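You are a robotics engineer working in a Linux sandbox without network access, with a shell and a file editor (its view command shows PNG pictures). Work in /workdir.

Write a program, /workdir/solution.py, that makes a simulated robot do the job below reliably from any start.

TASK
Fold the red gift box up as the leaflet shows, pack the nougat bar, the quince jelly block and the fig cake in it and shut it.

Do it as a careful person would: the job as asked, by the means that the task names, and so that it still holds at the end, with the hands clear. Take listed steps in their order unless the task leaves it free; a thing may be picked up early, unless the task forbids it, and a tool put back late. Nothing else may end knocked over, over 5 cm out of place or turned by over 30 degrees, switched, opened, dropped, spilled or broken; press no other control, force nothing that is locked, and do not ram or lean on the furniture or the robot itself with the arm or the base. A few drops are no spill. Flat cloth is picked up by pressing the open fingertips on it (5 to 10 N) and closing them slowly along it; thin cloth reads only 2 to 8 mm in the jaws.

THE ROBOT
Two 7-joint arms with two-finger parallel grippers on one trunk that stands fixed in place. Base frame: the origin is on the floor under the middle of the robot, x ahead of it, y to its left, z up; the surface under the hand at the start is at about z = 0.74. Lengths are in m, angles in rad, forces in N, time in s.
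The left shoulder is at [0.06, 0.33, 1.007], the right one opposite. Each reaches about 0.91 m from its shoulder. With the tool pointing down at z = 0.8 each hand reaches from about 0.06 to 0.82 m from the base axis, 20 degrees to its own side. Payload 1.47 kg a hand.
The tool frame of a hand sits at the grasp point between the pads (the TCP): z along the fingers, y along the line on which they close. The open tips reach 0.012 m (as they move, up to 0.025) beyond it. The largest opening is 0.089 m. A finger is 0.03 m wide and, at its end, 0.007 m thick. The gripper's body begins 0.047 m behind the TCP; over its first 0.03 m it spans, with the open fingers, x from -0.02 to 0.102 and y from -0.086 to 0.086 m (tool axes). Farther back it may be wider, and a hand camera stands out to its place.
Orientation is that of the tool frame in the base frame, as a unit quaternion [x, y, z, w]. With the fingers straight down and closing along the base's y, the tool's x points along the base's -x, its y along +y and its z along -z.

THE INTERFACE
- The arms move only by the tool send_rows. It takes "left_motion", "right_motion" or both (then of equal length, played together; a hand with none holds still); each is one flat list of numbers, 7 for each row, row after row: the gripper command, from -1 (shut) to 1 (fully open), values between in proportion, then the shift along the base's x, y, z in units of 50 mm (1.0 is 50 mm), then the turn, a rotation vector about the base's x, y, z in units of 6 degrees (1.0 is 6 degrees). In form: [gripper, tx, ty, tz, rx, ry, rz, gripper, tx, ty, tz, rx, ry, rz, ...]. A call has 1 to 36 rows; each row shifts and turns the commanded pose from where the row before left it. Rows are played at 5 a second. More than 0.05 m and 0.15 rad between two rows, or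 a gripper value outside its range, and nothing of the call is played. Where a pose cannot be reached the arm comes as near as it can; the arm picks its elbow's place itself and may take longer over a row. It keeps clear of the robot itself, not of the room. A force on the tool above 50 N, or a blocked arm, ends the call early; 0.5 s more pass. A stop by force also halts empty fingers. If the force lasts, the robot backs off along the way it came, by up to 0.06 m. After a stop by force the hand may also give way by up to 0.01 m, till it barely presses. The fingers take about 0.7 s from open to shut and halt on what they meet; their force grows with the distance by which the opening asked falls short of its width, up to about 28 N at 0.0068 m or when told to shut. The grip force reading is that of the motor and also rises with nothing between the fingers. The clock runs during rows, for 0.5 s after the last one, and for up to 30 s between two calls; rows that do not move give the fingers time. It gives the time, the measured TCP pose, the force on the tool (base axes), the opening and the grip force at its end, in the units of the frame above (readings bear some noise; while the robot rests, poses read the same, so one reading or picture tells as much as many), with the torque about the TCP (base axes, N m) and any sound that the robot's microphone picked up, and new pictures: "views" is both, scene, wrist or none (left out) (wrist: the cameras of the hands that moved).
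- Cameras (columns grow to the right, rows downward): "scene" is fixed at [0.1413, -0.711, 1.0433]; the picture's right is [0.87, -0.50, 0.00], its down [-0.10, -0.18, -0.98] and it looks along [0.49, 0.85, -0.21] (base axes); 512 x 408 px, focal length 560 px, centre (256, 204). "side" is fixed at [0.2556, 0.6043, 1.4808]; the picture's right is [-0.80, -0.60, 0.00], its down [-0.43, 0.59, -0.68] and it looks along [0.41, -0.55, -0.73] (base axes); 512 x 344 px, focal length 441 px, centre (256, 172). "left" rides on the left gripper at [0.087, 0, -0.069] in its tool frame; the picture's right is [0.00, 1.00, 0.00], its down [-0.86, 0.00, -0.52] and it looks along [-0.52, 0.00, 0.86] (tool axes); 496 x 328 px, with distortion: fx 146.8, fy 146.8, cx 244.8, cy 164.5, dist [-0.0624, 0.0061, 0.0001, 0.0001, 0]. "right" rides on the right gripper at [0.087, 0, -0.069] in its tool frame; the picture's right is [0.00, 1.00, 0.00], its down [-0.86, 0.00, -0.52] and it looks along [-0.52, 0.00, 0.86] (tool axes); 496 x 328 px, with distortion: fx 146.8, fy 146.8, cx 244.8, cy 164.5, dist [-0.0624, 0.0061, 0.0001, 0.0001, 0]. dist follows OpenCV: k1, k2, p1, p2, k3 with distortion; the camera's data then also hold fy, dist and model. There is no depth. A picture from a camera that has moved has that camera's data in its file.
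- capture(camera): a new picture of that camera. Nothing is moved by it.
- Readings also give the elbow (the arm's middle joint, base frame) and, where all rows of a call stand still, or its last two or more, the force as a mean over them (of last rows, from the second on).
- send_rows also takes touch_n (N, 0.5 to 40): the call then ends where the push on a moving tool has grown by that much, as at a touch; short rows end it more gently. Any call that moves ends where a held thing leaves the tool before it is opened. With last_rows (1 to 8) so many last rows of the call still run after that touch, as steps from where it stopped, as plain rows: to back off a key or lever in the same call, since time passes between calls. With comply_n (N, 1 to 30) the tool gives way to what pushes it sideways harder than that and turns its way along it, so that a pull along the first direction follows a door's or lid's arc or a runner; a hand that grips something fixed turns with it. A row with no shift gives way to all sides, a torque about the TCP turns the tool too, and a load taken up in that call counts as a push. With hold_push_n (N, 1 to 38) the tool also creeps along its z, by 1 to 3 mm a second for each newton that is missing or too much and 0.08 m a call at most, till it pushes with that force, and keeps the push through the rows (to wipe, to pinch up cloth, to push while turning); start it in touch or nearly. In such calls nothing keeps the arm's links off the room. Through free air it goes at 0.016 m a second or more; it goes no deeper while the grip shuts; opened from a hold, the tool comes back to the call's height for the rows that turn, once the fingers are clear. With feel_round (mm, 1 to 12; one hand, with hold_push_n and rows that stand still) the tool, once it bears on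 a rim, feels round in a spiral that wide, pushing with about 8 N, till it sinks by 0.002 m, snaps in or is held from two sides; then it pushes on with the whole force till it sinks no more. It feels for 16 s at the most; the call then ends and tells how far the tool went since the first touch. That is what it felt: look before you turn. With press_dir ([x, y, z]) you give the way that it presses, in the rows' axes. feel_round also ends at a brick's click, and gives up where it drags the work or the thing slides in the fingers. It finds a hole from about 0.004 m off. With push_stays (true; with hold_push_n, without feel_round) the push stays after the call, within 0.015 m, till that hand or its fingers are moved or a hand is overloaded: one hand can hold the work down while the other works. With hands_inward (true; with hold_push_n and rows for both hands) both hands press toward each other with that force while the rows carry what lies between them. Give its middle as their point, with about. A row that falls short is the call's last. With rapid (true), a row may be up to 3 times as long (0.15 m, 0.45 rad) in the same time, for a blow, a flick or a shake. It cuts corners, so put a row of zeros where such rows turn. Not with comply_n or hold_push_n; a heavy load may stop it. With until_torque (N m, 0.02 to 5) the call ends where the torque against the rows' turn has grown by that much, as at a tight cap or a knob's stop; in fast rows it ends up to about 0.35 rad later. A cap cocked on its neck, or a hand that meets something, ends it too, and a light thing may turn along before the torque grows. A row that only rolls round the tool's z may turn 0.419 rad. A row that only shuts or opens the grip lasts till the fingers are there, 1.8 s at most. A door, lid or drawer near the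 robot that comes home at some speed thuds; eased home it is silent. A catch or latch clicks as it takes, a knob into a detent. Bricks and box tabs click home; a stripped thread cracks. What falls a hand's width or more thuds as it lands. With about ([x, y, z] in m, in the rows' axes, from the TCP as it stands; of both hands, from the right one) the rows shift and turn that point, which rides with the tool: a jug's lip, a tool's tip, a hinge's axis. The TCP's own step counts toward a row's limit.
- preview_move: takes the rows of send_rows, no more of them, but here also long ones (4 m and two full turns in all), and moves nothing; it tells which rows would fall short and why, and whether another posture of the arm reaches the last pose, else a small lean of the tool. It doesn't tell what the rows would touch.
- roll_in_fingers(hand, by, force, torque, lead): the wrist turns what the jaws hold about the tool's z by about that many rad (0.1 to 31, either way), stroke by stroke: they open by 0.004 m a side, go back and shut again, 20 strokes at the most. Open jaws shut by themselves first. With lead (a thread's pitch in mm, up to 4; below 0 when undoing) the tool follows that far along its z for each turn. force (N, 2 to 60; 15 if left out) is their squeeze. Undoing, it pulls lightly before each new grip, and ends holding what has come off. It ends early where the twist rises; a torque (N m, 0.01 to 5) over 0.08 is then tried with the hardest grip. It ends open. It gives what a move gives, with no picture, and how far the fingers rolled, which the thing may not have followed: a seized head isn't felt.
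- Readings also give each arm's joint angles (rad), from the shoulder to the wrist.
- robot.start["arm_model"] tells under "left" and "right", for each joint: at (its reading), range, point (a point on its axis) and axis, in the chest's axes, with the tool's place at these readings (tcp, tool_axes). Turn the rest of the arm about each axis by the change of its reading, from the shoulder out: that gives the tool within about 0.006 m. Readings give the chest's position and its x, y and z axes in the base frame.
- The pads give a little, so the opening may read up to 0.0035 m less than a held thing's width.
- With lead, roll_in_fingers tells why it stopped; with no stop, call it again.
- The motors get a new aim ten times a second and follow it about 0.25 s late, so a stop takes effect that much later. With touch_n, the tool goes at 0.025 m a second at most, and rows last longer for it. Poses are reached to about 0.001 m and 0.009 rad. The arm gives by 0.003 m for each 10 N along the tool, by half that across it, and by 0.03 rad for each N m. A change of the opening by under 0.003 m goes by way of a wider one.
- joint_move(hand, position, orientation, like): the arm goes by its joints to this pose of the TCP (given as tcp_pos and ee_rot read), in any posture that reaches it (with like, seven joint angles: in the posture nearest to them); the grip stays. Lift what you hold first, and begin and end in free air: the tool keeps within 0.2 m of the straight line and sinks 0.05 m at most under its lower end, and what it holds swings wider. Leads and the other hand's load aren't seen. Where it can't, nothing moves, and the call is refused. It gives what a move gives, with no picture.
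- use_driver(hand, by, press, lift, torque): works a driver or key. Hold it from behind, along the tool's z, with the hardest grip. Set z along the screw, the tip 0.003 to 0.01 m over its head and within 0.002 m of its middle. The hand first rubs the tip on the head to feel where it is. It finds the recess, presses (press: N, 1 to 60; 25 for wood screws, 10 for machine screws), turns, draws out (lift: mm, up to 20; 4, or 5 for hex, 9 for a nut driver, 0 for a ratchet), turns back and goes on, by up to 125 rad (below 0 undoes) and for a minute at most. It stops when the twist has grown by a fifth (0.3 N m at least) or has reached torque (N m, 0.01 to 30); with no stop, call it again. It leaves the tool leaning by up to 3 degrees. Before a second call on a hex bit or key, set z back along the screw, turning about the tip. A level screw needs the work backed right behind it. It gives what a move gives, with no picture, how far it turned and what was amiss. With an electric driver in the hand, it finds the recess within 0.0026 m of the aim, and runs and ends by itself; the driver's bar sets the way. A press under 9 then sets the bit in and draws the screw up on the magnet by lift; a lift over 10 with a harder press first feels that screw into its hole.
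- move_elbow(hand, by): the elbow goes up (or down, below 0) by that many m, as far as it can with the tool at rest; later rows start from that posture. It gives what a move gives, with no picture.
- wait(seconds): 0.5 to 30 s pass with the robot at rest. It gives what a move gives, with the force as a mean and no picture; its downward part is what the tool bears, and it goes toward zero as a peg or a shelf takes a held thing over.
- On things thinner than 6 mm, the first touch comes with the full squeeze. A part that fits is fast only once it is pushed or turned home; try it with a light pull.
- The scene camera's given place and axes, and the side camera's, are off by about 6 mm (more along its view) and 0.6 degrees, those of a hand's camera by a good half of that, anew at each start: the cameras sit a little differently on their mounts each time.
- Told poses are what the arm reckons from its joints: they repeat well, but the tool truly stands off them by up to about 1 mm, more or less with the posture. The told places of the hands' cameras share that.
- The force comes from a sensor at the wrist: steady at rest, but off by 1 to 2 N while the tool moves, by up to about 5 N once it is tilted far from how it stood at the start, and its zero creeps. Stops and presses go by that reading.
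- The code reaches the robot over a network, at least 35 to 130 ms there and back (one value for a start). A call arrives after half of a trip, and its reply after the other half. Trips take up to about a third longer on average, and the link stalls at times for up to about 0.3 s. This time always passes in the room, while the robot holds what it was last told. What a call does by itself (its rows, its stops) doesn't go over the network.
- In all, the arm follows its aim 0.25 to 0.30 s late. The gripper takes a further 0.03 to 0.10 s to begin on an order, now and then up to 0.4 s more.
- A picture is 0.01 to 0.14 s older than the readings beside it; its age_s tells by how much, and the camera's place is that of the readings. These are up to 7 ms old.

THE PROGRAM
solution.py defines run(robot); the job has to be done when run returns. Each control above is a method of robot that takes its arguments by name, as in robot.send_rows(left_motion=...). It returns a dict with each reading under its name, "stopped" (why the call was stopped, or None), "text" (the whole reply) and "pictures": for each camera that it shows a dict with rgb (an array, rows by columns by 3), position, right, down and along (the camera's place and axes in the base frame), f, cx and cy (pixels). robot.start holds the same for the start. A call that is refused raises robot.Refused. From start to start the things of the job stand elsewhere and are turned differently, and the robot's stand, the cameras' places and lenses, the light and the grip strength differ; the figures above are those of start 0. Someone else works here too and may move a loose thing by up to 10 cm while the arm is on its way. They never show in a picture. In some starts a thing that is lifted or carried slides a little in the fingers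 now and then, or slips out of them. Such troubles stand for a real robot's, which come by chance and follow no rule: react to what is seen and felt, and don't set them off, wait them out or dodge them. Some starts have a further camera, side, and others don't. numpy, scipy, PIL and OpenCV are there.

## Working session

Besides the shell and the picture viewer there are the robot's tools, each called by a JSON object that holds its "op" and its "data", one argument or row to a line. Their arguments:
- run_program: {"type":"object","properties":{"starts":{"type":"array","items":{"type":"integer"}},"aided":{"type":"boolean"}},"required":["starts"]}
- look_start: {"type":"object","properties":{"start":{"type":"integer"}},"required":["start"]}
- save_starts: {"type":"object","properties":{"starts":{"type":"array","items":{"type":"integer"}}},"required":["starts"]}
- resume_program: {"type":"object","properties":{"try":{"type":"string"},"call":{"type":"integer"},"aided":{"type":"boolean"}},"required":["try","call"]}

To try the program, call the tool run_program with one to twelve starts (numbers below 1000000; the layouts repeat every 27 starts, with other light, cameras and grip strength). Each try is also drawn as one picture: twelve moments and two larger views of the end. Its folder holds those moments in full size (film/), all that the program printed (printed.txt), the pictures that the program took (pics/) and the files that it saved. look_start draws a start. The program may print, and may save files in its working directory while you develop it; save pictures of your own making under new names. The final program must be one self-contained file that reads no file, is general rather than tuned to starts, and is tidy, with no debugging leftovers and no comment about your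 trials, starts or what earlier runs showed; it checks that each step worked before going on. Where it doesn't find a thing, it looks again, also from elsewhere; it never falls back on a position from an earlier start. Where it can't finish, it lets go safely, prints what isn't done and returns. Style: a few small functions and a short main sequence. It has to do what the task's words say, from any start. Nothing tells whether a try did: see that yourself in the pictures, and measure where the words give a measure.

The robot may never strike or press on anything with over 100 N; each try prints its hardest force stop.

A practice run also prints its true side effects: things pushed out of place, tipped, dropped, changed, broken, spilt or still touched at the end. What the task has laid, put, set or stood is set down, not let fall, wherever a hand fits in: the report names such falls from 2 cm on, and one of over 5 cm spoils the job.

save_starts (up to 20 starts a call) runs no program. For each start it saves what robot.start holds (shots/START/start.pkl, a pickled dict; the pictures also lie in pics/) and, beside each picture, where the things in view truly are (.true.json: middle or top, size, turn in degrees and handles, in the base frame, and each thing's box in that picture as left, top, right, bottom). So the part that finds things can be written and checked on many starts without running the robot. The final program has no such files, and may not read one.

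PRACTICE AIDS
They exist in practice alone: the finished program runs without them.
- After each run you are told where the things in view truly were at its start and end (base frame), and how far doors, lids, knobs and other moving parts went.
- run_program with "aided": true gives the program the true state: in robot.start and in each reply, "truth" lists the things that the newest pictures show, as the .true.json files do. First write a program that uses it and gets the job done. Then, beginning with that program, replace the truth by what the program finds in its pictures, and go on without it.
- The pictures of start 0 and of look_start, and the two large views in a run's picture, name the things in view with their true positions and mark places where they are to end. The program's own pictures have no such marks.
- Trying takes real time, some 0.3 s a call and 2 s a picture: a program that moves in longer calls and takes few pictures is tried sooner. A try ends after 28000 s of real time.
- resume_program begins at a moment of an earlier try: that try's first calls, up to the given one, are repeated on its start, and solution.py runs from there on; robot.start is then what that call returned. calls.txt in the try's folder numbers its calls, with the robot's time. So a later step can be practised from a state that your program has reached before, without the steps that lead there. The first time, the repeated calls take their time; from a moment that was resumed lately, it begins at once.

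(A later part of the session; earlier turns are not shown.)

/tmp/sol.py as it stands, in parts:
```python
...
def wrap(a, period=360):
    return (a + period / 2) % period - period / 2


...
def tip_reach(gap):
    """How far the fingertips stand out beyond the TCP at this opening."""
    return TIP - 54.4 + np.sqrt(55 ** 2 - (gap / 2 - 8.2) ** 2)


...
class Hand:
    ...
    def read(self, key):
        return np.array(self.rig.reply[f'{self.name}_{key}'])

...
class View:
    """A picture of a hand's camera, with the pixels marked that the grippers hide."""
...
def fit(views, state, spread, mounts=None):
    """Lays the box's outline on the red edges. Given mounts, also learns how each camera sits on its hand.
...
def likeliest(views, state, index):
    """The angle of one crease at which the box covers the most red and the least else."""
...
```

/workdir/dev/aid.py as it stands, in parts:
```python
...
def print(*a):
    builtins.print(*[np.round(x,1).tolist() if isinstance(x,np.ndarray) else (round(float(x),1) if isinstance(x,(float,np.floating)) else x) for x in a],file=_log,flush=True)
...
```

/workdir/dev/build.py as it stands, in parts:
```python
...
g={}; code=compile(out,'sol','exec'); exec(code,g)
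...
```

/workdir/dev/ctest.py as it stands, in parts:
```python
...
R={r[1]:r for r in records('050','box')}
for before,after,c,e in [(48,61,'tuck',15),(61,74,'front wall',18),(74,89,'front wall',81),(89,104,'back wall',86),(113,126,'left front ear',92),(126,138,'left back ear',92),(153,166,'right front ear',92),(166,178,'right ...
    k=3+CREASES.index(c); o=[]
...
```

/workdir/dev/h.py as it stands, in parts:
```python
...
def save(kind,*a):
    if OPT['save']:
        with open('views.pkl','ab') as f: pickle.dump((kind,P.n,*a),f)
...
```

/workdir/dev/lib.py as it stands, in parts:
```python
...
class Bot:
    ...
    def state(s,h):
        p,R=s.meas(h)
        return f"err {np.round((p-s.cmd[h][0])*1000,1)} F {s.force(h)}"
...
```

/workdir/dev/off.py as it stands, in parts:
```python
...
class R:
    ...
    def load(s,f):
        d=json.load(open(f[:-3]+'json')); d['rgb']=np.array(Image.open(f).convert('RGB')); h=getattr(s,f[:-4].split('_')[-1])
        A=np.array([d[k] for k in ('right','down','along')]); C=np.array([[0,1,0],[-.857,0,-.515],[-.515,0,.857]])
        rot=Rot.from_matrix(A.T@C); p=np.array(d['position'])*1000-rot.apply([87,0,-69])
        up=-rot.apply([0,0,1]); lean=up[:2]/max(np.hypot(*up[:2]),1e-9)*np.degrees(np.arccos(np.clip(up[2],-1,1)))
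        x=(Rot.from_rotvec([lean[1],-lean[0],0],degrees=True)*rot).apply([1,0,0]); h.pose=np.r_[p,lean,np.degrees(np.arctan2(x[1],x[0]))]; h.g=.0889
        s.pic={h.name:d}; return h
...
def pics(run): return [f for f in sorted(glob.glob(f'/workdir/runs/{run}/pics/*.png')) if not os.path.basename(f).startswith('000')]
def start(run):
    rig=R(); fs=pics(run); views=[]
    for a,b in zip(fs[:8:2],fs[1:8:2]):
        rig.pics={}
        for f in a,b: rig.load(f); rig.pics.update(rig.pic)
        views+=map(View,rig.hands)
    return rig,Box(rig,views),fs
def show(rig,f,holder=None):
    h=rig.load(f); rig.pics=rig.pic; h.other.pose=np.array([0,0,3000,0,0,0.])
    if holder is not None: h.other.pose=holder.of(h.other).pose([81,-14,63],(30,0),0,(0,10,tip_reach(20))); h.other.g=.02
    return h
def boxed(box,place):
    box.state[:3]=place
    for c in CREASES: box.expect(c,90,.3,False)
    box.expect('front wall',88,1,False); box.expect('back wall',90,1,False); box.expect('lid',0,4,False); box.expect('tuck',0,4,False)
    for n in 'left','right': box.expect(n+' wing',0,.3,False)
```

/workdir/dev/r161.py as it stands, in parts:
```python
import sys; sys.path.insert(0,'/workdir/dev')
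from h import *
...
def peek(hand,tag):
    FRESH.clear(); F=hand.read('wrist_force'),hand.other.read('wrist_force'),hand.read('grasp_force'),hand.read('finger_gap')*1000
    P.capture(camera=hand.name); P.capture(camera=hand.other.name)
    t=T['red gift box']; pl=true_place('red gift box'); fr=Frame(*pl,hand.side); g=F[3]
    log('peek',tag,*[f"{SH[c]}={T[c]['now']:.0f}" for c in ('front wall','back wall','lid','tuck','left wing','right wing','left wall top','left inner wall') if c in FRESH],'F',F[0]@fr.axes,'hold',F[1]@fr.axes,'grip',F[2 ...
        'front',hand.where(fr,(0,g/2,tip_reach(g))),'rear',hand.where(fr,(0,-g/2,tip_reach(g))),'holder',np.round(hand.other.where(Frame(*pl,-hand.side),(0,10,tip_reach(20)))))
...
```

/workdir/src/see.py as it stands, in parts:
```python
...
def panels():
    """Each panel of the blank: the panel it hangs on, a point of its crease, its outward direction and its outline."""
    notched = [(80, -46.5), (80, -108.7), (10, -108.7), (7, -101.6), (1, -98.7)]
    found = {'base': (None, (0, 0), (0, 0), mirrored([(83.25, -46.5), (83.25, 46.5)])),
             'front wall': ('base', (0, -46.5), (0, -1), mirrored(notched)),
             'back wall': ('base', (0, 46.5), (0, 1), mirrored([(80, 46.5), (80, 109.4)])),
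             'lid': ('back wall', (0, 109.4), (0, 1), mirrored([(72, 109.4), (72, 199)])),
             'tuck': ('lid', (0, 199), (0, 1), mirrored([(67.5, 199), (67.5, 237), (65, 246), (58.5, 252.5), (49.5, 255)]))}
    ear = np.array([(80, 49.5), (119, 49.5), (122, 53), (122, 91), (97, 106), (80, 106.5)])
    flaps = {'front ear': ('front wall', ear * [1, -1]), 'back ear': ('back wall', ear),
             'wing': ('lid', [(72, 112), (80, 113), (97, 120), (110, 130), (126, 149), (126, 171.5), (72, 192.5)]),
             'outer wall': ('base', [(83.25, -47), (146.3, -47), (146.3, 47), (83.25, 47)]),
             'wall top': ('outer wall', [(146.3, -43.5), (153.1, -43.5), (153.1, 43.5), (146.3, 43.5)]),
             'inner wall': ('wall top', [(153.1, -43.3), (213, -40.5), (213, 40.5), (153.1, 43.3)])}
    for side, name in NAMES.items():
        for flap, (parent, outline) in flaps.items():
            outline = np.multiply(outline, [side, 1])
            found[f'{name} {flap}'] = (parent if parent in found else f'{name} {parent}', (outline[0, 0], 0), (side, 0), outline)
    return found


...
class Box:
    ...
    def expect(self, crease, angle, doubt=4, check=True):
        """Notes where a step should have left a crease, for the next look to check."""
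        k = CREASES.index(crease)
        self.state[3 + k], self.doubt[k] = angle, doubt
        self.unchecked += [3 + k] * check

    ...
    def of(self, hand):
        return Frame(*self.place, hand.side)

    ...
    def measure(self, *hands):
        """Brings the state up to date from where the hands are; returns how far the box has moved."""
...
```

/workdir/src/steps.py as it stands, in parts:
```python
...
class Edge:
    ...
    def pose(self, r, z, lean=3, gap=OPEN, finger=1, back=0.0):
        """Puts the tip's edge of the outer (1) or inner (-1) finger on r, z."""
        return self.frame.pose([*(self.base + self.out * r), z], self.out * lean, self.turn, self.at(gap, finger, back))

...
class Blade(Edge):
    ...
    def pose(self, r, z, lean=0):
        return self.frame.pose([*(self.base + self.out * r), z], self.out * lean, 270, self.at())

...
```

View /workdir/runs/072_start169/film.png

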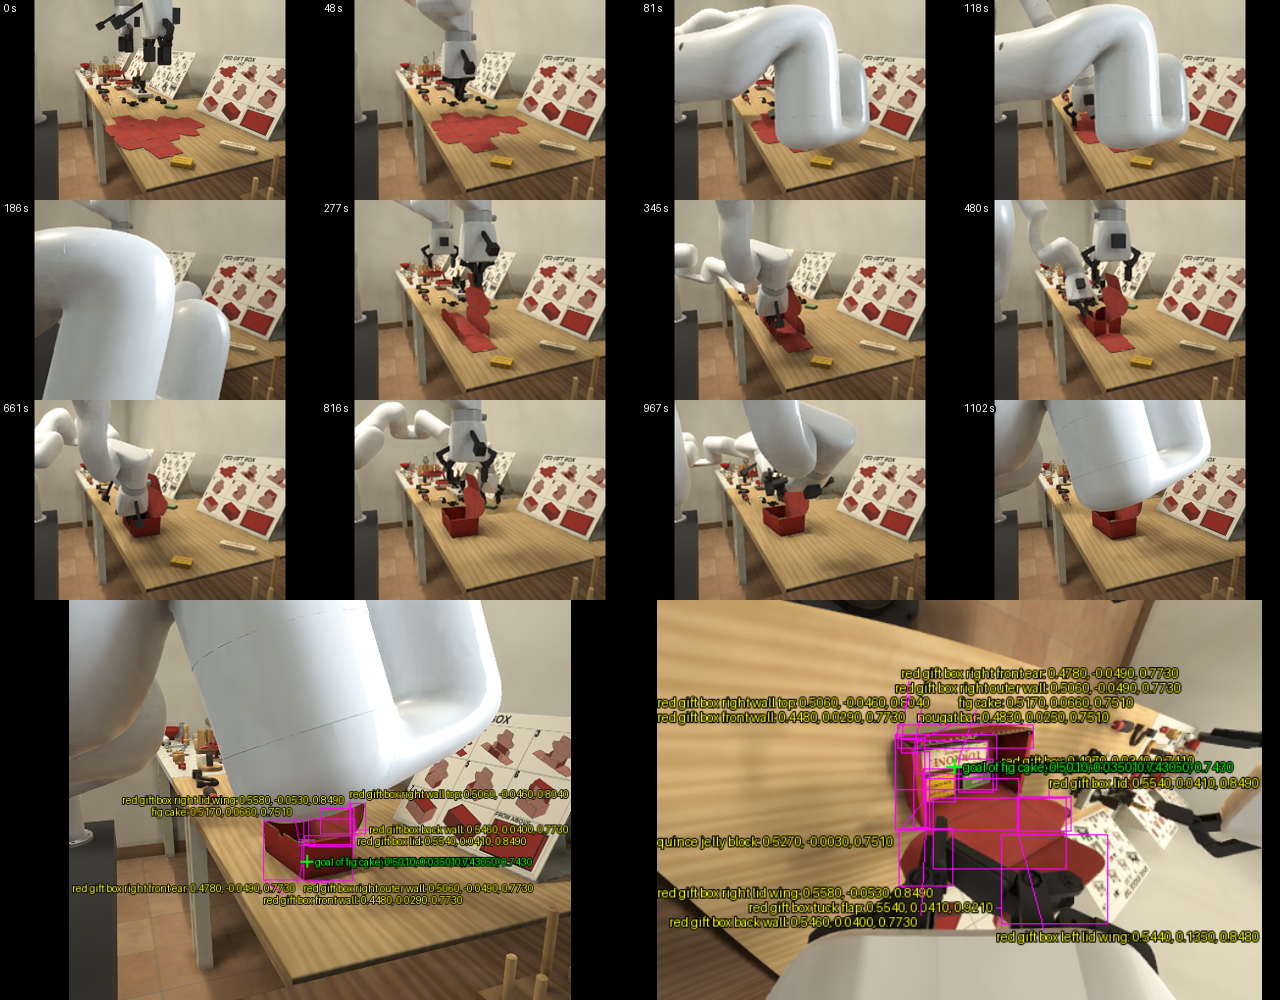

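```bash
cd /workdir
python3 - <<'E'
from PIL import Image, ImageDraw
import glob,os
fs=sorted(glob.glob('runs/072_start169/pics/*.png'))[-12:]
W=Image.new('RGB',(496*3,328*4))
for i,f in enumerate(fs):
    im=Image.open(f).convert('RGB'); ImageDraw.Draw(im).text((4,4),os.path.basename(f),fill=(255,255,0))
    W.paste(im,(496*(i%3),328*(i//3)))
W.save('/tmp/v169.png')
L=[l.split() for l in open('runs/072_start169/calls.txt') if l[0].isdigit()]
print(' '.join((f"\n[{L[i][0]}] " if L[i][3]=='capture' else '')+f"{L[i][3][0]}{float(L[i][1])-float(L[i-1][1]):.1f}" for i in range(len(L)-115,len(L))))
E
```

```text
s1.5 j4.9 s1.4 
[426] c0.0 
[427] c0.1 s1.2 s0.7 s1.8 j3.7 s1.8 s0.8 s0.8 s1.5 j4.6 s1.4 s2.0 s2.0 s1.6 s2.3 
[442] c0.1 s2.6 s1.8 j4.3 s1.7 s5.1 s1.4 s1.5 s2.7 s1.4 w15.5 s2.0 s1.4 s1.2 s1.4 s1.3 s3.4 s1.7 s2.4 
[461] c0.0 s3.2 s0.8 s4.8 s1.3 s1.8 s1.5 w12.6 s1.3 s2.0 s1.2 s1.3 
[473] c0.1 s1.8 s2.4 s2.1 j1.9 s1.6 s0.7 s2.1 s1.6 j2.6 s2.4 s1.9 s0.8 s2.2 s1.5 s3.2 
[489] c0.0 s2.7 s0.7 s4.8 s1.4 s1.5 s1.6 w12.6 s1.3 s2.0 s1.2 s1.3 
[501] c0.1 s2.3 s1.2 j3.6 s1.3 s4.0 s1.3 s1.0 s1.4 s1.5 s3.9 s1.5 s1.3 s3.6 s1.2 s0.8 s2.6 s1.5 s1.4 s1.9 s2.6 s1.5 s1.8 s1.7 s1.4 s3.0 
[527] c0.0 s3.3 s0.8 s3.5 s1.6 w8.6 s2.7 s3.0 s1.6 s2.3 
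[537] c0.1
```

View /tmp/v169.png

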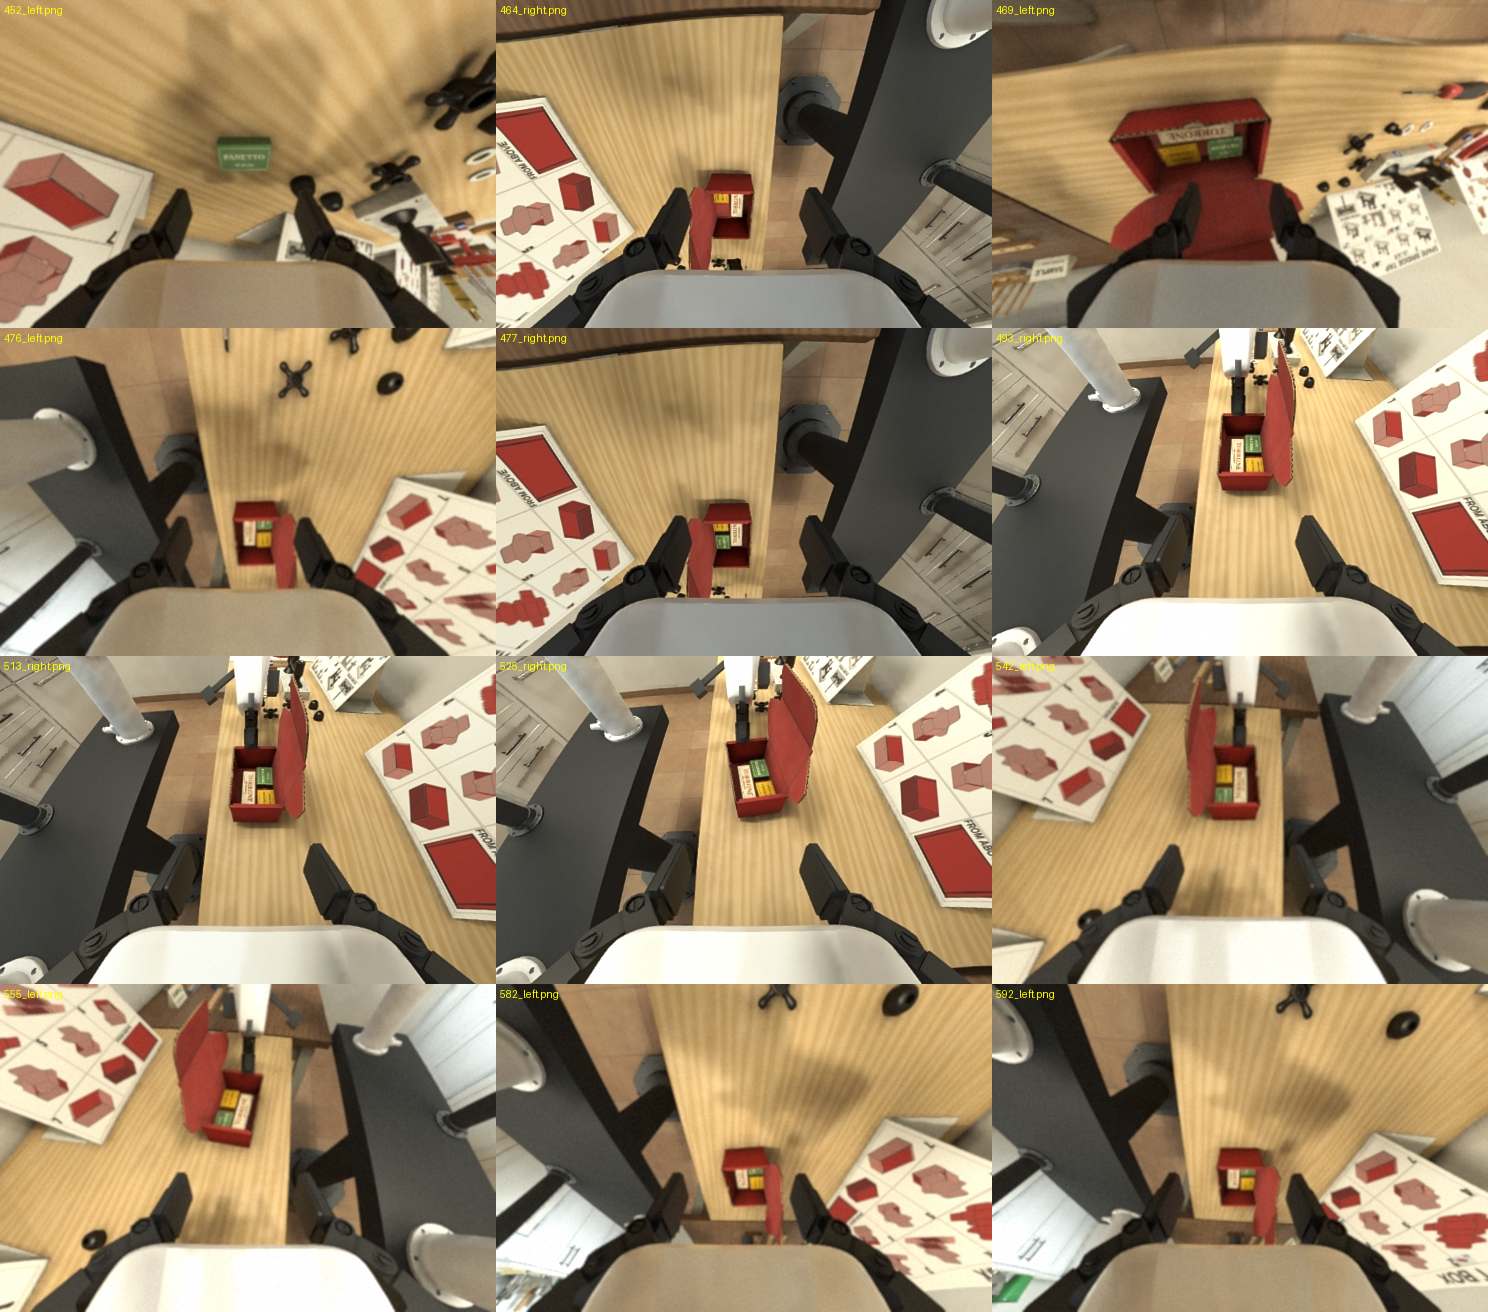

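```bash
cd /workdir && cat > /tmp/o3.py <<'E'
import sys,pickle,copy; sys.path.insert(0,'/workdir/dev')
from off import *
import see
rig,box,fs=start('072_start169'); print('mounts',[np.round(h.mount,1) for h in rig.hands])
boxed(box,[455,60,-90]); box.expect('tuck',18,8,False); box.expect('back wall',86,4,False); box.expect('lid',0,6,False); box.expect('front wall',87,2,False)
for n in 'left','right':
    for c in 'outer wall','wall top','inner wall': box.expect(f'{n} {c}',90,1,False)
def rep(t): print(t,np.round(box.place,1),round(box.share,2),*[f'{c}={box[c]:.1f}' for c in ('front wall','back wall','lid','tuck','left wing','right wing')])
for f in fs[-16:]:
    h=rig.load(f); print(os.path.basename(f),np.round(h.pose,1))
fs=fs[-9:]
rig.pics={}
for f in fs[:2]: rig.load(f); rig.pics.update(rig.pic)
box.measure(*rig.hands); box.measure(*rig.hands); rep('packed')
good=copy.deepcopy((box.state,box.doubt))
for k,t in zip(range(2,7),('steady','tuck','wing1','steady','wing2')):
    h=show(rig,fs[k],box); box.measure(h); rep('free '+t)
box.state,box.doubt=good; fs=fs[2:]
h=show(rig,fs[0],box); box.measure(h); rep('steady')
box.expect('tuck',74,6); h=show(rig,fs[1],box); box.measure(h); rep('tuck')
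box.expect(h.name+' wing',90); h=show(rig,fs[2],box); box.measure(h); rep('wing1')
h=show(rig,fs[3],box); box.measure(h); rep('steady')
box.expect(h.name+' wing',90); h=show(rig,fs[4],box); box.measure(h); rep('wing2')
E
python3 /tmp/o3.py
```

```text
mounts [array([ 1. ,  1.5, -8.7, -0.2, -0.2,  0.5]), array([-1.6,  3.5,  1.3, -0.1,  0.4, -0.1])]
435_right.png [428.2  40.8 890.5 -15.5  12.3 178.3]
442_left.png [ 4.294e+02  2.662e+02  9.643e+02 -0.000e+00 -1.000e-01  8.990e+01]
443_right.png [ 4.180e+02 -1.317e+02  9.642e+02 -1.000e-01 -0.000e+00 -9.140e+01]
449_left.png [ 689.4  284.8  888.2  -13.5   -9.7 -144.1]
452_left.png [ 689.7  283.7  818.2  -13.4   -9.4 -145.8]
464_right.png [ 4.188e+02 -1.325e+02  9.644e+02 -1.000e-01 -1.000e-01 -9.140e+01]
469_left.png [432.1  99.1 890.9 -16.9 -11.  176.5]
476_left.png [ 4.377e+02  2.693e+02  9.636e+02 -1.000e-01 -0.000e+00  8.660e+01]
477_right.png [ 4.188e+02 -1.324e+02  9.645e+02 -1.000e-01 -1.000e-01 -9.140e+01]
493_right.png [ 441.4 -138.3  923.7   -1.   -55.    89.1]
513_right.png [ 4.388e+02 -1.384e+02  9.246e+02 -3.000e-01 -5.650e+01  8.960e+01]
525_right.png [ 442.5 -142.   923.5   -1.8  -54.8   88.2]
542_left.png [440.6 283.1 923.8  -6.7  54.3 -83.7]
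555_left.png [434.2 284.7 923.6  -8.4  54.1 -81.4]
582_left.png [ 4.785e+02  2.474e+02  9.536e+02 -1.000e-01  1.010e+01  9.010e+01]
592_left.png [463.9 244.7 953.6  -1.4   9.9  96.9]
packed [456.2  71.8 -91.1] 0.87 front wall=88.4 back wall=85.0 lid=3.7 tuck=18.0 left wing=0.0 right wing=-0.0
free steady [456.1  71.7 -91.1] 0.84 front wall=88.5 back wall=85.1 lid=1.6 tuck=18.9 left wing=0.0 right wing=0.0
free tuck [459.1  69.4 -91.7] 0.87 front wall=88.2 back wall=85.8 lid=0.4 tuck=19.6 left wing=0.0 right wing=0.1
free wing1 [472.8  74.  -83.2] 0.79 front wall=88.0 back wall=86.6 lid=-1.9 tuck=21.2 left wing=0.0 right wing=0.1
free steady [473.3  76.5 -82.1] 0.75 front wall=87.9 back wall=84.9 lid=0.9 tuck=20.1 left wing=0.1 right wing=0.1
free wing2 [488.   74.8 -90.2] 0.71 front wall=87.8 back wall=84.2 lid=0.9 tuck=19.6 left wing=0.1 right wing=0.1
steady [456.1  71.7 -91.1] 0.84 front wall=88.5 back wall=85.1 lid=1.6 tuck=18.9 left wing=0.0 right wing=0.0
tuck [459.2  69.4 -91.7] 0.87 front wall=88.2 back wall=85.9 lid=0.2 tuck=19.7 left wing=0.0 right wing=0.1
wing1 [472.7  74.1 -83.2] 0.85 front wall=88.0 back wall=86.7 lid=-2.2 tuck=21.4 left wing=0.0 right wing=18.8
steady [473.   76.9 -82.3] 0.84 front wall=87.9 back wall=85.0 lid=0.6 tuck=20.2 left wing=0.1 right wing=20.0
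wing2 [488.1  74.3 -90.6] 0.89 front wall=87.2 back wall=83.9 lid=1.1 tuck=19.9 left wing=19.4 right wing=20.9
```

```bash
cd /workdir && cat dev/fake.py | cut -c1-260; sed -n 1,148p src/main.py; sed -n 203,219p src/steps.py; ls runs/072_start169/pics | grep png | tr '\n' ' '
```

```text
# kinematic stand-in: catches Python errors, far reaches and near misses
import os,sys
from v import *
if os.environ.get('SRC'):
    for m in ('core','see','top','steps','carry','main'): del sys.modules[m]
    sys.path.insert(0,os.environ['SRC']); from main import *
from kin import Arm
import core,see,top,steps,carry,main,json,traceback,types
def truth(s):
    T={}
    for f in glob.glob(f'/workdir/shots/{s}/pics/*.true.json'):
        d=json.load(open(f))
        for t in (d if isinstance(d,list) else d['things']): T[t['name']]=t
    return {n:np.r_[np.array(t['centre'][:2])*1000,t['yaw']] for n,t in T.items() if n in SWEETS or n=='red gift box'}
class Fake:
    class Refused(Exception): pass
    def __init__(s,n):
        s.start=pickle.load(open(f'/workdir/shots/{n}/start.pkl','rb')); s.r=dict(s.start); s.t=0; s.far={}; s.calls=0; s.arm={h:Arm(s.start,h) for h in ('left','right')}; s.trace=[]
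    def reply(s,**k): s.calls+=1; s.r={**s.r,'stopped':None,'text':'','heard':None,**k}; return s.r
    def wait(s,seconds): s.t+=seconds; return s.reply()
    def capture(s,camera): return {'pictures':s.start['pictures']}
    def joint_move(s,hand,position,orientation,like):
        a=s.arm[hand]; q0=a.q.copy(); a.nearest(np.array(position),Rot.from_quat(orientation).as_matrix(),np.array(like)); s.t+=.6+np.abs(a.q-q0).max()*1.2
        s.trace.append((hand,'JUMP',a.q.copy(),a.swing(q0,a.q))); return s.reply(**{hand+'_tcp_pos':position,hand+'_ee_rot':orientation,hand+'_joint angles':a.q.copy(),hand+'_elbow':a.elbow()})
    def move_elbow(s,hand,by):
        a=s.arm[hand]; a.lift(by); s.t+=2; s.trace.append((hand,'ELBOW',a.q.copy(),0)); return s.reply(**{hand+'_joint angles':a.q.copy(),hand+'_elbow':a.elbow()})
    def send_rows(s,**k):
        o={}; chain=[f.name for f in traceback.extract_stack() if f.filename.split('/')[-1] in('steps.py','carry.py','main.py') and f.name[0]!='<'][-2:]; who=[f.name for f in traceback.extract_stack() if f.filename.split('/')[-1] in('steps.py','carry.py','main
        for h,side in (('left',-1),('right',1)):
            if h+'_motion' not in k: continue
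            rows=np.reshape(k[h+'_motion'],(-1,7)); assert 1<=len(rows)<=36; p=np.array(s.r[h+'_tcp_pos']); R=Rot.from_quat(s.r[h+'_ee_rot'])
            for i,r in enumerate(rows):
                assert np.linalg.norm(r[1:4])<=1.0001 and np.linalg.norm(r[4:])*6<=8.59,(who,r)
                p=p+r[1:4]*.05; R=Rot.from_rotvec(r[4:]*6,degrees=True)*R
                d=np.linalg.norm(p*1000+R.apply([0,0,-270])-[60,-330*side,1007])
                if d>700: s.far[who[0] if who else '']=max(s.far.get(who[0] if who else '',0),round(d))
                e=s.arm[h].track(p,R.as_matrix()); s.trace.append((h,'/'.join(chain),s.arm[h].q.copy(),e))
                if 'touch_n' in k and who!=['take'] and i>=len(rows)*.62: break
            g=(r[0]+1)/2*OPEN
            o.update({h+'_joint angles':s.arm[h].q.copy(),h+'_elbow':s.arm[h].elbow(),h+'_tcp_pos':p,h+'_ee_rot':R.as_quat(),h+'_finger_gap':max(g,3)/1000,h+'_grasp_force':3 if g else 28,h+'_wrist_force':[0,0,k.get('hold_push_n',0)]})
        s.t+=len(rows)*.2+.6
        if 'touch_n' in k and who!=['take']: o['stopped']='touch'
        if who==['roll_wall']: o['heard']='click'
        return s.reply(**o)
for m in (core,see,top,steps,carry,main): m.PEEK=m.TAB=lambda *a:0; m.LOG=lambda *a:OUT.append(a) if a[0] in('pack','front') else 0
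def measure(box,*h): box.unchecked=[]; box.views=[]; return 0
Box.measure=measure; Table.spot=lambda t,n,v:t.sweets[n]; carry.View=lambda h:0
for n in map(int,sys.argv[1:]):
    OUT=[]; T=truth(n); f=Fake(n); rig=Rig(f); b=T['red gift box']
    for h in rig.hands: h.rig=rig
    f.capture=lambda camera:{'pictures':{camera:{'dist':[0,0],'fy':f.start['pictures'][camera]['f'],**{k:v for k,v in f.start['pictures'][camera].items() if v is not None}}}}
    V=[View(h) for h in rig.hands]; box=Box.__new__(Box); box.state=np.r_[b,np.zeros(16)]; box.doubt=np.zeros(16); box.unchecked=[]
    top.table_edge=lambda v,b,axis,*a:(402 if n in (0,2,3,11,15,17,18,26) else 353) if axis==0 else -404 if n in (3,5,13) else -354 if n in (2,15,11,17,19) else -254 if n in (0,4,24,9,21,25) else -304; table=Table(V,b); table.sweets={k:T[k].copy() for k in SWE
    keep=see.View; see.View=lambda h:0; see.survey(rig); see.View=keep
    try:
        for st in STAGES.values(): st(rig,box,table)
    except Exception: print(traceback.format_exc()[-500:])
    print(n,b.astype(int),round(f.t),f.calls,f.far,*[f'{a[1][0]}{a[2][0]}{a[3]:.0f}' if a[0]=='pack' else f'{a[1]:.0f}' for a in OUT])
    import itertools
    for h in ('left','right'):
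        for k,g in itertools.groupby([t for t in f.trace if t[0]==h],key=lambda t:t[1]):
            g=list(g); Q=np.array([t[2] for t in g]); e=max(t[3] for t in g); lim=f.arm[h].range; near=np.minimum(Q-lim[:,0],lim[:,1]-Q).min(0)
            bad=[f'j{i+1}:{near[i]:.2f}' for i in range(7) if near[i]<.1]
            if os.environ.get('V') or bad or e>(300 if k=='JUMP' else 1.5): print('  ',h[0],k[-28:],' '.join(f'{v:.1f}' for v in Q[-1]),f'e{e:.0f}' if e>1.5 else '',*bad)
from carry import *

SIDE_VIEW = (190, -10, 170), 55, 90


def make_room(rig, box, table):
    """Moves the sweets out of the way and slides the blank to where both hands can work on it."""
    def park(name):
        for _ in range(4):
            place, lane = table.seek(rig, name), table.lane(box.place, goal)
            hand = rig.nearest(place - box.place)
            spot = table.room(name, lane, hand.side)
            if not (lane & table.top.paint([rectangle(place, SWEETS[name])])).any() or np.linalg.norm((spot - place)[:2]) < 8:
                break
            shift(hand, box, table, name, spot)

    def slid():
        for name in SWEETS:
            park(name)
        slide(rig, box, table, goal)
        return box.away(goal) < 12

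    box.state[2] = wrap(box.state[2] + 90) - 90
    goal = table.work_place
    LOG('front', table.front, goal)
    insist('sliding the box into reach', slid, 7)


def pin(hand, box, spot, lean):
    """Holds the card down, and has the other hand look whether it is held at the right spot."""
    hand.rise(130)
    held = hold(hand, box, spot, (lean, 0))
    box.look(hand.other, (120, 60, 180), 0)
    return held and np.linalg.norm(hand.where(box.of(hand))[:2] - spot) < 20


def lift(hand, box, crease, plane, rim, look):
    """Pries a flat flap up, so that a finger can get behind it."""
    def lifted():
        pry(plane(), *rim)
        hand.rise(110)
        box.expect(crease, 15, 8)
        box.look(hand, *look)
        return box[crease] > 9

    insist(f'lifting the {crease}', lifted, 4)


def fold_long_walls(rig, box, table):
    """One hand pins the card while the other lifts and folds the front wall and the back wall."""
    hand = rig.nearest(table.work_place)
    holder = hand.other

    def base_held():
        if box.away(table.work_place) > 20:
            holder.rise(170)
            make_room(rig, box, table)
        box.ready(hand)
        box.ready(holder, 0)
        return pin(holder, box, (10, 30), 38) and box.away(table.work_place) <= 20

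    def front_stands():
        fold_front(Edge(hand, box, FRONT, 35))
        box.expect('front wall', 82)
        box.ready(hand)
        insist('holding the box down', lambda: pin(holder, box, (122, 0), 47))
        return box['front wall'] > 70

    def back_raised():
        swing(Edge(hand, box, BACK, 10), box.lid_angles, 56, 24)
        hand.rise(170)
        box.expect('back wall', 14, 8)
        box.expect('lid', 2, 3, False)
        box.look(hand, (120, 120, 200), 0)
        return box['back wall'] + box['lid'] > 6

    def back_stands():
        fold_back(Edge(hand, box, BACK, 10), box.lid_angles)
        box.expect('back wall', 86)
        box.expect('lid', 6, 6)
        box.look(hand, (180, 20, 250))
        return box['back wall'] > 72

    insist('holding the box down', base_held)
    lift(hand, box, 'tuck', lambda: Edge(hand, box, BACK, 20), (255, 56, 52), ((110, 130, 160), 0))
    lift(hand, box, 'front wall', lambda: Edge(hand, box, FRONT, 32), (108.7, 62, 50, 11, True), ((110, -20, 160), 0))
    insist('folding the front wall up', front_stands)
    insist('lifting the back wall', back_raised)
    insist('folding the back wall up', back_stands)
    holder.rise(150)


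def clamp_by(hand, box, table):
    """Has this hand hold the box by its front wall, for the other one to work on it."""
    def clamped():
        box.look(hand, (170, -50, 200))
        return clamp(hand, box, table.work_place - [15, 0, 0])

    box.ready(hand.other)
    box.ready(hand)
    insist('holding the box by its front wall', clamped)
    box.expect('front wall', 87, 2, False)
    box.look(hand.other)


def fold_ears(hand, box):
    """Folds in both ears on this hand's side."""
    def folded():
        place = box.place
        fold_ear(hand, box, face)
        box.expect(ear, 93)
        box.look(hand, (170, 0, 120), 60, 90)
        box.state[:3] = (box.place + place) / 2
        return box[ear] > 70

    box.ready(hand, 90)
    for face, ear in (-1, f'{hand.name} front ear'), (1, f'{hand.name} back ear'):
        insist(f'folding the {ear} in', folded)


def fold_side(hand, box):
    """Raises the side wall on this hand's side and locks it over the ears."""
    box.ready(hand)
    lift(hand, box, f'{hand.name} inner wall', lambda: Blade(hand, box, OUT, -15), (215, 66, 52), ())
    raise_wall(Blade(hand, box, OUT, -15))
    box.ready(hand, 0)
    insist(f'locking the {hand.name} side wall', lambda: roll_wall(hand, box), 2)
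    for crease in 'outer wall', 'wall top', 'inner wall':
        box.expect(f'{hand.name} {crease}', 90, 1, False)


def fold_sides(rig, box, table):
    """All four ears go in before a side is locked, as a locked side leaves the long walls no play."""
    hand = rig.nearest(table.work_place)
    clamp_by(hand.other, box, table)
    fold_ears(hand, box)
    unclamp(hand.other)
    clamp_by(hand, box, table)
    fold_ears(hand.other, box)
    fold_side(hand.other, box)
    unclamp(hand)
    clamp_by(hand.other, box, table)
    fold_side(hand, box)
    unclamp(hand.other)
    stand_by(hand.other, box)
    stand_by(hand, box)
    box.measure(*rig.hands)


def fold_ear(hand, box, face):
    """Pushing low down keeps the wall from leaning over, which would jam the ear on the floor."""
    ear = Flap(hand, box, (80, face * HALF_Y), face, 35)
    ear.approach(ear.low(0, 22))
    hand.go(*map(ear.low, range(0, 71 if face > 0 else 61, 10)), ear.high(70, 24), step=5)
    ear.pinch(70, 24, 12)


def fold_wing(hand, box, lid):
    """Folds a wing of the standing lid forward."""
    wing = Flap(hand, box, (72, 44.5 - 38 * sd(lid + 2)), 1, 102)
    wing.approach(wing.high(0, 42, 0, 26))
    hand.go(*[wing.high(a, 42 - a / 16) for a in range(0, 81, 10)], step=5)
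    wing.pinch(80, 37, 17.5)


000_left.png 000_right.png 000_scene.png 000_side.png 005_left.png 006_right.png 008_left.png 009_right.png 012_left.png 013_right.png 015_left.png 016_right.png 024_left.png 025_right.png 033_left.png 034_right.png 052_left.png 069_left.png 085_left.png 102_left.png 125_left.png 132_left.png 149_left.png 159_right.png 167_left.png 186_left.png 200_left.png 211_left.png 219_right.png 237_right.png 250_right.png 269_right.png 308_right.png 317_left.png 332_left.png 375_left.png 376_right.png 382_right.png 385_right.png 396_left.png 402_right.png 409_left.png 410_right.png 416_right.png 418_right.png 430_left.png 435_right.png 442_left.png 443_right.png 449_left.png 452_left.png 464_right.png 469_left.png 476_left.png 477_right.png 493_right.png 513_right.png 525_right.png 542_left.png 555_left.png 582_left.png 592_left.png 
```

```bash
cd /workdir && sed -n 46,61p src/steps.py; sed -n 241,256p src/steps.py; cat > dev/chain.py <<'E'
import sys,pickle,copy; sys.path.insert(0,'/workdir/dev')
from off import *
import see
run='072_start169'
rig,box,fs=start(run); F={int(os.path.basename(f)[:3]):f for f in fs}
def rep(t): print(t,np.round(box.place,1),round(box.share,2),*[f'{c}={box[c]:.0f}' for c in ('front wall','back wall','lid','tuck','left wing','right wing')])
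def look(n,other=None):
    h=show(rig,F[n]); fr=box.of(h.other)
    if other=='base': h.other.pose=fr.pose([10,30,3],(38,0),0); h.other.g=0
    if other=='side': h.other.pose=fr.pose([122,0,3],(47,0),0); h.other.g=0
    if other=='clamp': h.other.pose=fr.pose([40,-48,40],(20,0),270); h.other.g=0.003
    if other=='steady': h.other.pose=fr.pose([81,-14,63],(30,0),0,(0,10,tip_reach(20))); h.other.g=.02
    box.measure(h); rep(n)
def two(a,b):
    rig.pics={}
    for n in a,b: rig.load(F[n]); rig.pics.update(rig.pic)
    box.measure(*rig.hands); rep(a)
box.state[2]=wrap(box.state[2]+90)-90
two(24,25); two(33,34); look(52,'base')
for n in 69,85: box.expect('tuck',15,8); look(n,'base')
box.expect('front wall',15,8); look(102,'base'); box.expect('front wall',82); look(125,'side')
box.expect('back wall',14,8); box.expect('lid',2,3,False); look(132,'side')
box.expect('back wall',86); box.expect('lid',6,6); look(149,'side')
look(159); box.expect('front wall',87,2,False); look(167,'clamp')
for n,e in (186,'left front ear'),(200,'left back ear'): box.expect(e,93); look(n,'clamp')
look(211); box.expect('front wall',87,2,False); look(219,'clamp')
for n,e in (237,'right front ear'),(250,'right back ear'): box.expect(e,93); look(n,'clamp')
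box.expect('right inner wall',15,8); look(269,'clamp')
for c in 'outer wall','wall top','inner wall': box.expect('right '+c,90,1,False)
look(308); box.expect('front wall',87,2,False); look(317,'clamp'); box.expect('left inner wall',15,8); look(332,'clamp')
for c in 'outer wall','wall top','inner wall': box.expect('left '+c,90,1,False)
two(375,376); look(396); two(409,410); look(430); two(442,443); look(464); two(476,477); look(493,'steady')
box.expect('tuck',74,6); look(513,'steady'); box.expect('right wing',90); look(525,'steady'); look(542,'steady'); box.expect('left wing',90); look(555,'steady')
box.expect('lid',84,8); box.expect('tuck',94,1,False); look(582); box.expect('lid',90); box.expect('tuck',88,1,False); look(592)
E
python3 dev/chain.py
```

```text
def hold(hand, box, spot, lean, turn=0, force=30):
    """Pins the card to the table with the shut fingertips."""
    frame = box.of(hand)
    down = attitude(frame.pose([0, 0, 0], lean, turn)).as_matrix()[2]
    low = CARD + PAD * abs(down[0]) + FINGER * abs(down[1])
    hand.fly(frame.pose([*spot, 130], lean, turn), frame.pose([*spot, low + 5], lean, turn), gap=0)
    if not hand.touch(frame.pose([*spot, low - 5], lean, turn), 3, 1.5):
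        return False
    press = dict(hold_push_n=force, push_stays=True, press_dir=[0, 0, -1])
    hand.go(rest=4, **press)
    for _ in range(2):
        side = hand.read('wrist_force') * [1, 1, 0]
        if np.linalg.norm(side) > 3:
            hand.go(hand.shifted(side / 2.2), step=1.5, rest=1, **press)
    return hand.read('wrist_force')[2] > force / 2

def clamp(hand, box, place, wide=56):
    """Takes the front wall between the pads, draws the box to the place and bears down on it there."""
    def pose(y, z):
        return box.of(hand).pose([26, y, z], (33, -3), 270)

    hand.fly(pose(-54, 130), pose(-54, 42), gap=wide)
    hand.follow([(pose(-48.5 - gap / 10, 42), gap) for gap in np.linspace(wide, 0, 9)])
    hand.go(rest=2)
    if not 1 < hand.read('finger_gap') * 1000 < 5:
        return unclamp(hand)
    box.state[:3] = place
    hand.go(pose(-48.5, 42), step=6, turn=2)
    hand.go(rest=4, hold_push_n=16, push_stays=True, **DOWN)
    return True


24 [448.7  30.5 -84. ] 0.82 front wall=0 back wall=0 lid=0 tuck=0 left wing=0 right wing=0
33 [470.6  67.  -90.1] 0.9 front wall=-0 back wall=0 lid=0 tuck=-0 left wing=0 right wing=0
52 [471.7  68.3 -90. ] 0.94 front wall=-0 back wall=0 lid=0 tuck=-0 left wing=0 right wing=0
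69 [472.2  68.  -89.9] 0.94 front wall=0 back wall=0 lid=0 tuck=1 left wing=0 right wing=0
85 [471.2  67.5 -89.2] 0.93 front wall=0 back wall=0 lid=0 tuck=18 left wing=0 right wing=0
102 [472.7  68.4 -90.2] 0.91 front wall=22 back wall=0 lid=0 tuck=19 left wing=0 right wing=0
125 [472.3  67.3 -91.1] 0.88 front wall=86 back wall=0 lid=0 tuck=19 left wing=0 right wing=0
132 [472.3  67.1 -90.7] 0.93 front wall=87 back wall=12 lid=1 tuck=21 left wing=0 right wing=0
149 [473.   67.5 -89.9] 0.66 front wall=87 back wall=86 lid=4 tuck=21 left wing=0 right wing=0
159 [470.6  66.1 -90.7] 0.69 front wall=87 back wall=86 lid=4 tuck=21 left wing=0 right wing=0
167 [459.5  69.9 -89.7] 0.73 front wall=88 back wall=85 lid=2 tuck=21 left wing=0 right wing=0
186 [459.5  69.2 -90.8] 0.76 front wall=89 back wall=84 lid=3 tuck=20 left wing=0 right wing=0
200 [459.8  69.2 -90.5] 0.8 front wall=90 back wall=86 lid=2 tuck=20 left wing=0 right wing=0
211 [459.1  70.7 -90.9] 0.81 front wall=89 back wall=86 lid=1 tuck=20 left wing=0 right wing=0
219 [458.   69.8 -89.2] 0.78 front wall=89 back wall=84 lid=2 tuck=20 left wing=0 right wing=0
237 [459.3  68.7 -89.1] 0.77 front wall=89 back wall=85 lid=-0 tuck=22 left wing=0 right wing=0
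250 [459.7  68.5 -89.1] 0.83 front wall=89 back wall=86 lid=1 tuck=20 left wing=0 right wing=0
269 [461.1  71.6 -88.7] 0.9 front wall=89 back wall=86 lid=2 tuck=20 left wing=0 right wing=0
308 [458.6  71.2 -90.1] 0.79 front wall=90 back wall=87 lid=-0 tuck=20 left wing=0 right wing=0
317 [457.1  67.6 -90.2] 0.8 front wall=88 back wall=89 lid=-1 tuck=20 left wing=0 right wing=0
332 [457.2  67.2 -90.3] 0.9 front wall=89 back wall=86 lid=1 tuck=20 left wing=0 right wing=0
375 [455.9  67.6 -92.4] 0.88 front wall=89 back wall=86 lid=2 tuck=20 left wing=0 right wing=0
396 [454.9  64.8 -93. ] 0.82 front wall=90 back wall=86 lid=4 tuck=20 left wing=0 right wing=0
409 [451.7  67.1 -93.1] 0.85 front wall=88 back wall=85 lid=4 tuck=20 left wing=0 right wing=0
430 [453.3  65.  -91.8] 0.77 front wall=88 back wall=84 lid=5 tuck=20 left wing=0 right wing=0
442 [453.8  67.2 -93.1] 0.85 front wall=88 back wall=85 lid=4 tuck=20 left wing=0 right wing=0
464 [454.4  68.8 -93. ] 0.95 front wall=88 back wall=85 lid=3 tuck=20 left wing=0 right wing=0
476 [456.1  71.8 -91.1] 0.88 front wall=88 back wall=85 lid=4 tuck=20 left wing=0 right wing=0
493 [456.1  71.6 -91.1] 0.84 front wall=88 back wall=85 lid=2 tuck=19 left wing=0 right wing=0
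513 [459.1  69.2 -91.7] 0.88 front wall=88 back wall=86 lid=0 tuck=20 left wing=0 right wing=0
525 [472.7  74.1 -83.2] 0.85 front wall=88 back wall=87 lid=-2 tuck=21 left wing=0 right wing=19
542 [473.   76.9 -82.3] 0.84 front wall=88 back wall=85 lid=1 tuck=20 left wing=0 right wing=20
555 [488.1  74.3 -90.6] 0.89 front wall=87 back wall=84 lid=1 tuck=20 left wing=19 right wing=21
582 [488.1  74.3 -90.6] 0.28 front wall=87 back wall=84 lid=84 tuck=94 left wing=19 right wing=21
592 [488.1  74.3 -90.6] 0.24 front wall=87 back wall=84 lid=90 tuck=88 left wing=19 right wing=21
```

```bash
cd /workdir && nproc && python3 - <<'E'
s=open('dev/chain.py').read()
a,b=s.split("box.expect('back wall',86); box.expect('lid',6,6); look(149,'side')\n")
open('/tmp/c1.py','w').write(a.replace('; rep(n)','').replace('; rep(a)','')+'''
box.expect('back wall',86); box.expect('lid',6,6); st=box.state.copy(); spread=np.r_[6,6,4,box.doubt]
for dx,lean in (0,47),(15,47),(-15,47),(0,40),(0,None):
    h=show(rig,F[149])
    if lean: h.other.pose=box.of(h.other).pose([122+dx,0,9],(lean,0),0); h.other.g=0
    V=[View(h)]; f=fit(V,st,spread); o=[dx,lean,round(f[1],2)]
    for k in 4,5:
        s2=st.copy(); s2[k]=likeliest(V,f[0],k); g=fit(V,s2,spread); o+=[s2[k],np.round(g[0][4:7]),round(g[1],2)]
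    print(*o)
for lid in 20,30,40,50,60,70:
    s2=st.copy(); s2[5]=lid; g=fit(V,s2,spread); print('from',lid,np.round(g[0][4:7]),round(g[1],2))
''')
for i,lid in enumerate((35,55,-30)):
    open(f'/tmp/c{i+2}.py','w').write(a.replace('; rep(n)','; n in (149,317,464,493,513,525,542,555) and rep(n)').replace('; rep(a)','; a==476 and rep(a)')+f"box.expect('back wall',86,4,False); box.expect('lid',{lid},6,False); look(149,'side')\n"+b)
E
for i in 1 2 3 4; do python3 /tmp/c$i.py > /tmp/c$i.txt 2>&1 & done; wait; tail -n 12 /tmp/c?.txt
```

```text
2
==> /tmp/c1.txt <==
0 47 0.64 90.0 [82. 13. 22.] 0.64 120.0 [ 79. 120.  21.] 0.7
15 47 0.63 90.0 [82. 13. 22.] 0.63 120.0 [ 79. 120.  21.] 0.69
-15 47 0.67 90.0 [82. 13. 22.] 0.65 120.0 [ 79. 120.  21.] 0.71
0 40 0.63 90.0 [82. 13. 22.] 0.63 120.0 [ 79. 120.  21.] 0.69
0 None 0.63 90.0 [81. 14. 22.] 0.59 120.0 [ 79. 120.  21.] 0.65
from 20 [80. 16. 21.] 0.59
from 30 [80. 31. 21.] 0.68
from 40 [80. 39. 21.] 0.69
from 50 [80. 49. 21.] 0.67
from 60 [81. 60. 21.] 0.6
from 70 [81. 70. 21.] 0.52

==> /tmp/c2.txt <==
149 [476.   67.6 -88.8] 0.73 front wall=85 back wall=80 lid=35 tuck=21 left wing=0 right wing=0
317 [457.   67.6 -90.2] 0.54 front wall=88 back wall=89 lid=41 tuck=21 left wing=0 right wing=0
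464 [455.2  68.4 -93.7] 0.73 front wall=88 back wall=86 lid=47 tuck=21 left wing=0 right wing=0
476 [456.2  71.7 -91.3] 0.7 front wall=88 back wall=85 lid=47 tuck=21 left wing=0 right wing=0
493 [457.3  72.2 -91.8] 0.49 front wall=88 back wall=87 lid=50 tuck=21 left wing=0 right wing=0
513 [459.6  69.9 -92. ] 0.59 front wall=88 back wall=87 lid=53 tuck=110 left wing=0 right wing=0
525 [473.1  74.6 -83.5] 0.61 front wall=88 back wall=85 lid=53 tuck=110 left wing=0 right wing=90
542 [473.8  75.6 -81.9] 0.53 front wall=88 back wall=85 lid=52 tuck=110 left wing=0 right wing=90
555 [488.6  73.5 -90. ] 0.58 front wall=88 back wall=84 lid=52 tuck=110 left wing=90 right wing=90

==> /tmp/c3.txt <==
149 [476.7  67.7 -88.5] 0.67 front wall=85 back wall=80 lid=55 tuck=21 left wing=0 right wing=0
317 [457.1  67.6 -90.2] 0.52 front wall=88 back wall=89 lid=54 tuck=21 left wing=0 right wing=0
464 [455.3  68.4 -93.7] 0.74 front wall=88 back wall=86 lid=53 tuck=21 left wing=0 right wing=0
476 [456.2  71.6 -91.2] 0.69 front wall=88 back wall=85 lid=53 tuck=21 left wing=0 right wing=0
493 [457.   72.2 -91.6] 0.49 front wall=88 back wall=86 lid=54 tuck=21 left wing=0 right wing=0
513 [459.5  69.8 -91.9] 0.6 front wall=88 back wall=86 lid=55 tuck=110 left wing=0 right wing=0
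525 [473.   74.6 -83.5] 0.61 front wall=88 back wall=85 lid=55 tuck=110 left wing=0 right wing=90
542 [473.8  75.6 -81.9] 0.54 front wall=88 back wall=85 lid=54 tuck=110 left wing=0 right wing=90
555 [488.5  73.6 -90. ] 0.58 front wall=88 back wall=84 lid=54 tuck=110 left wing=90 right wing=90

==> /tmp/c4.txt <==
149 [472.9  67.4 -89.9] 0.56 front wall=87 back wall=86 lid=-30 tuck=21 left wing=0 right wing=0
317 [457.   67.6 -90.2] 0.75 front wall=88 back wall=89 lid=-20 tuck=21 left wing=0 right wing=0
464 [455.3  68.5 -93.7] 0.91 front wall=88 back wall=86 lid=-15 tuck=21 left wing=0 right wing=0
476 [456.2  71.8 -91.2] 0.84 front wall=88 back wall=85 lid=-14 tuck=21 left wing=0 right wing=0
493 [456.8  71.4 -91.4] 0.82 front wall=88 back wall=86 lid=-1 tuck=20 left wing=0 right wing=0
513 [459.4  69.2 -91.8] 0.87 front wall=88 back wall=86 lid=-1 tuck=20 left wing=0 right wing=0
525 [472.7  74.  -83.3] 0.84 front wall=88 back wall=87 lid=-2 tuck=21 left wing=0 right wing=19
542 [473.   76.9 -82.3] 0.85 front wall=88 back wall=85 lid=1 tuck=20 left wing=0 right wing=20
555 [487.6  74.3 -90.7] 0.89 front wall=88 back wall=83 lid=2 tuck=20 left wing=20 right wing=21
```

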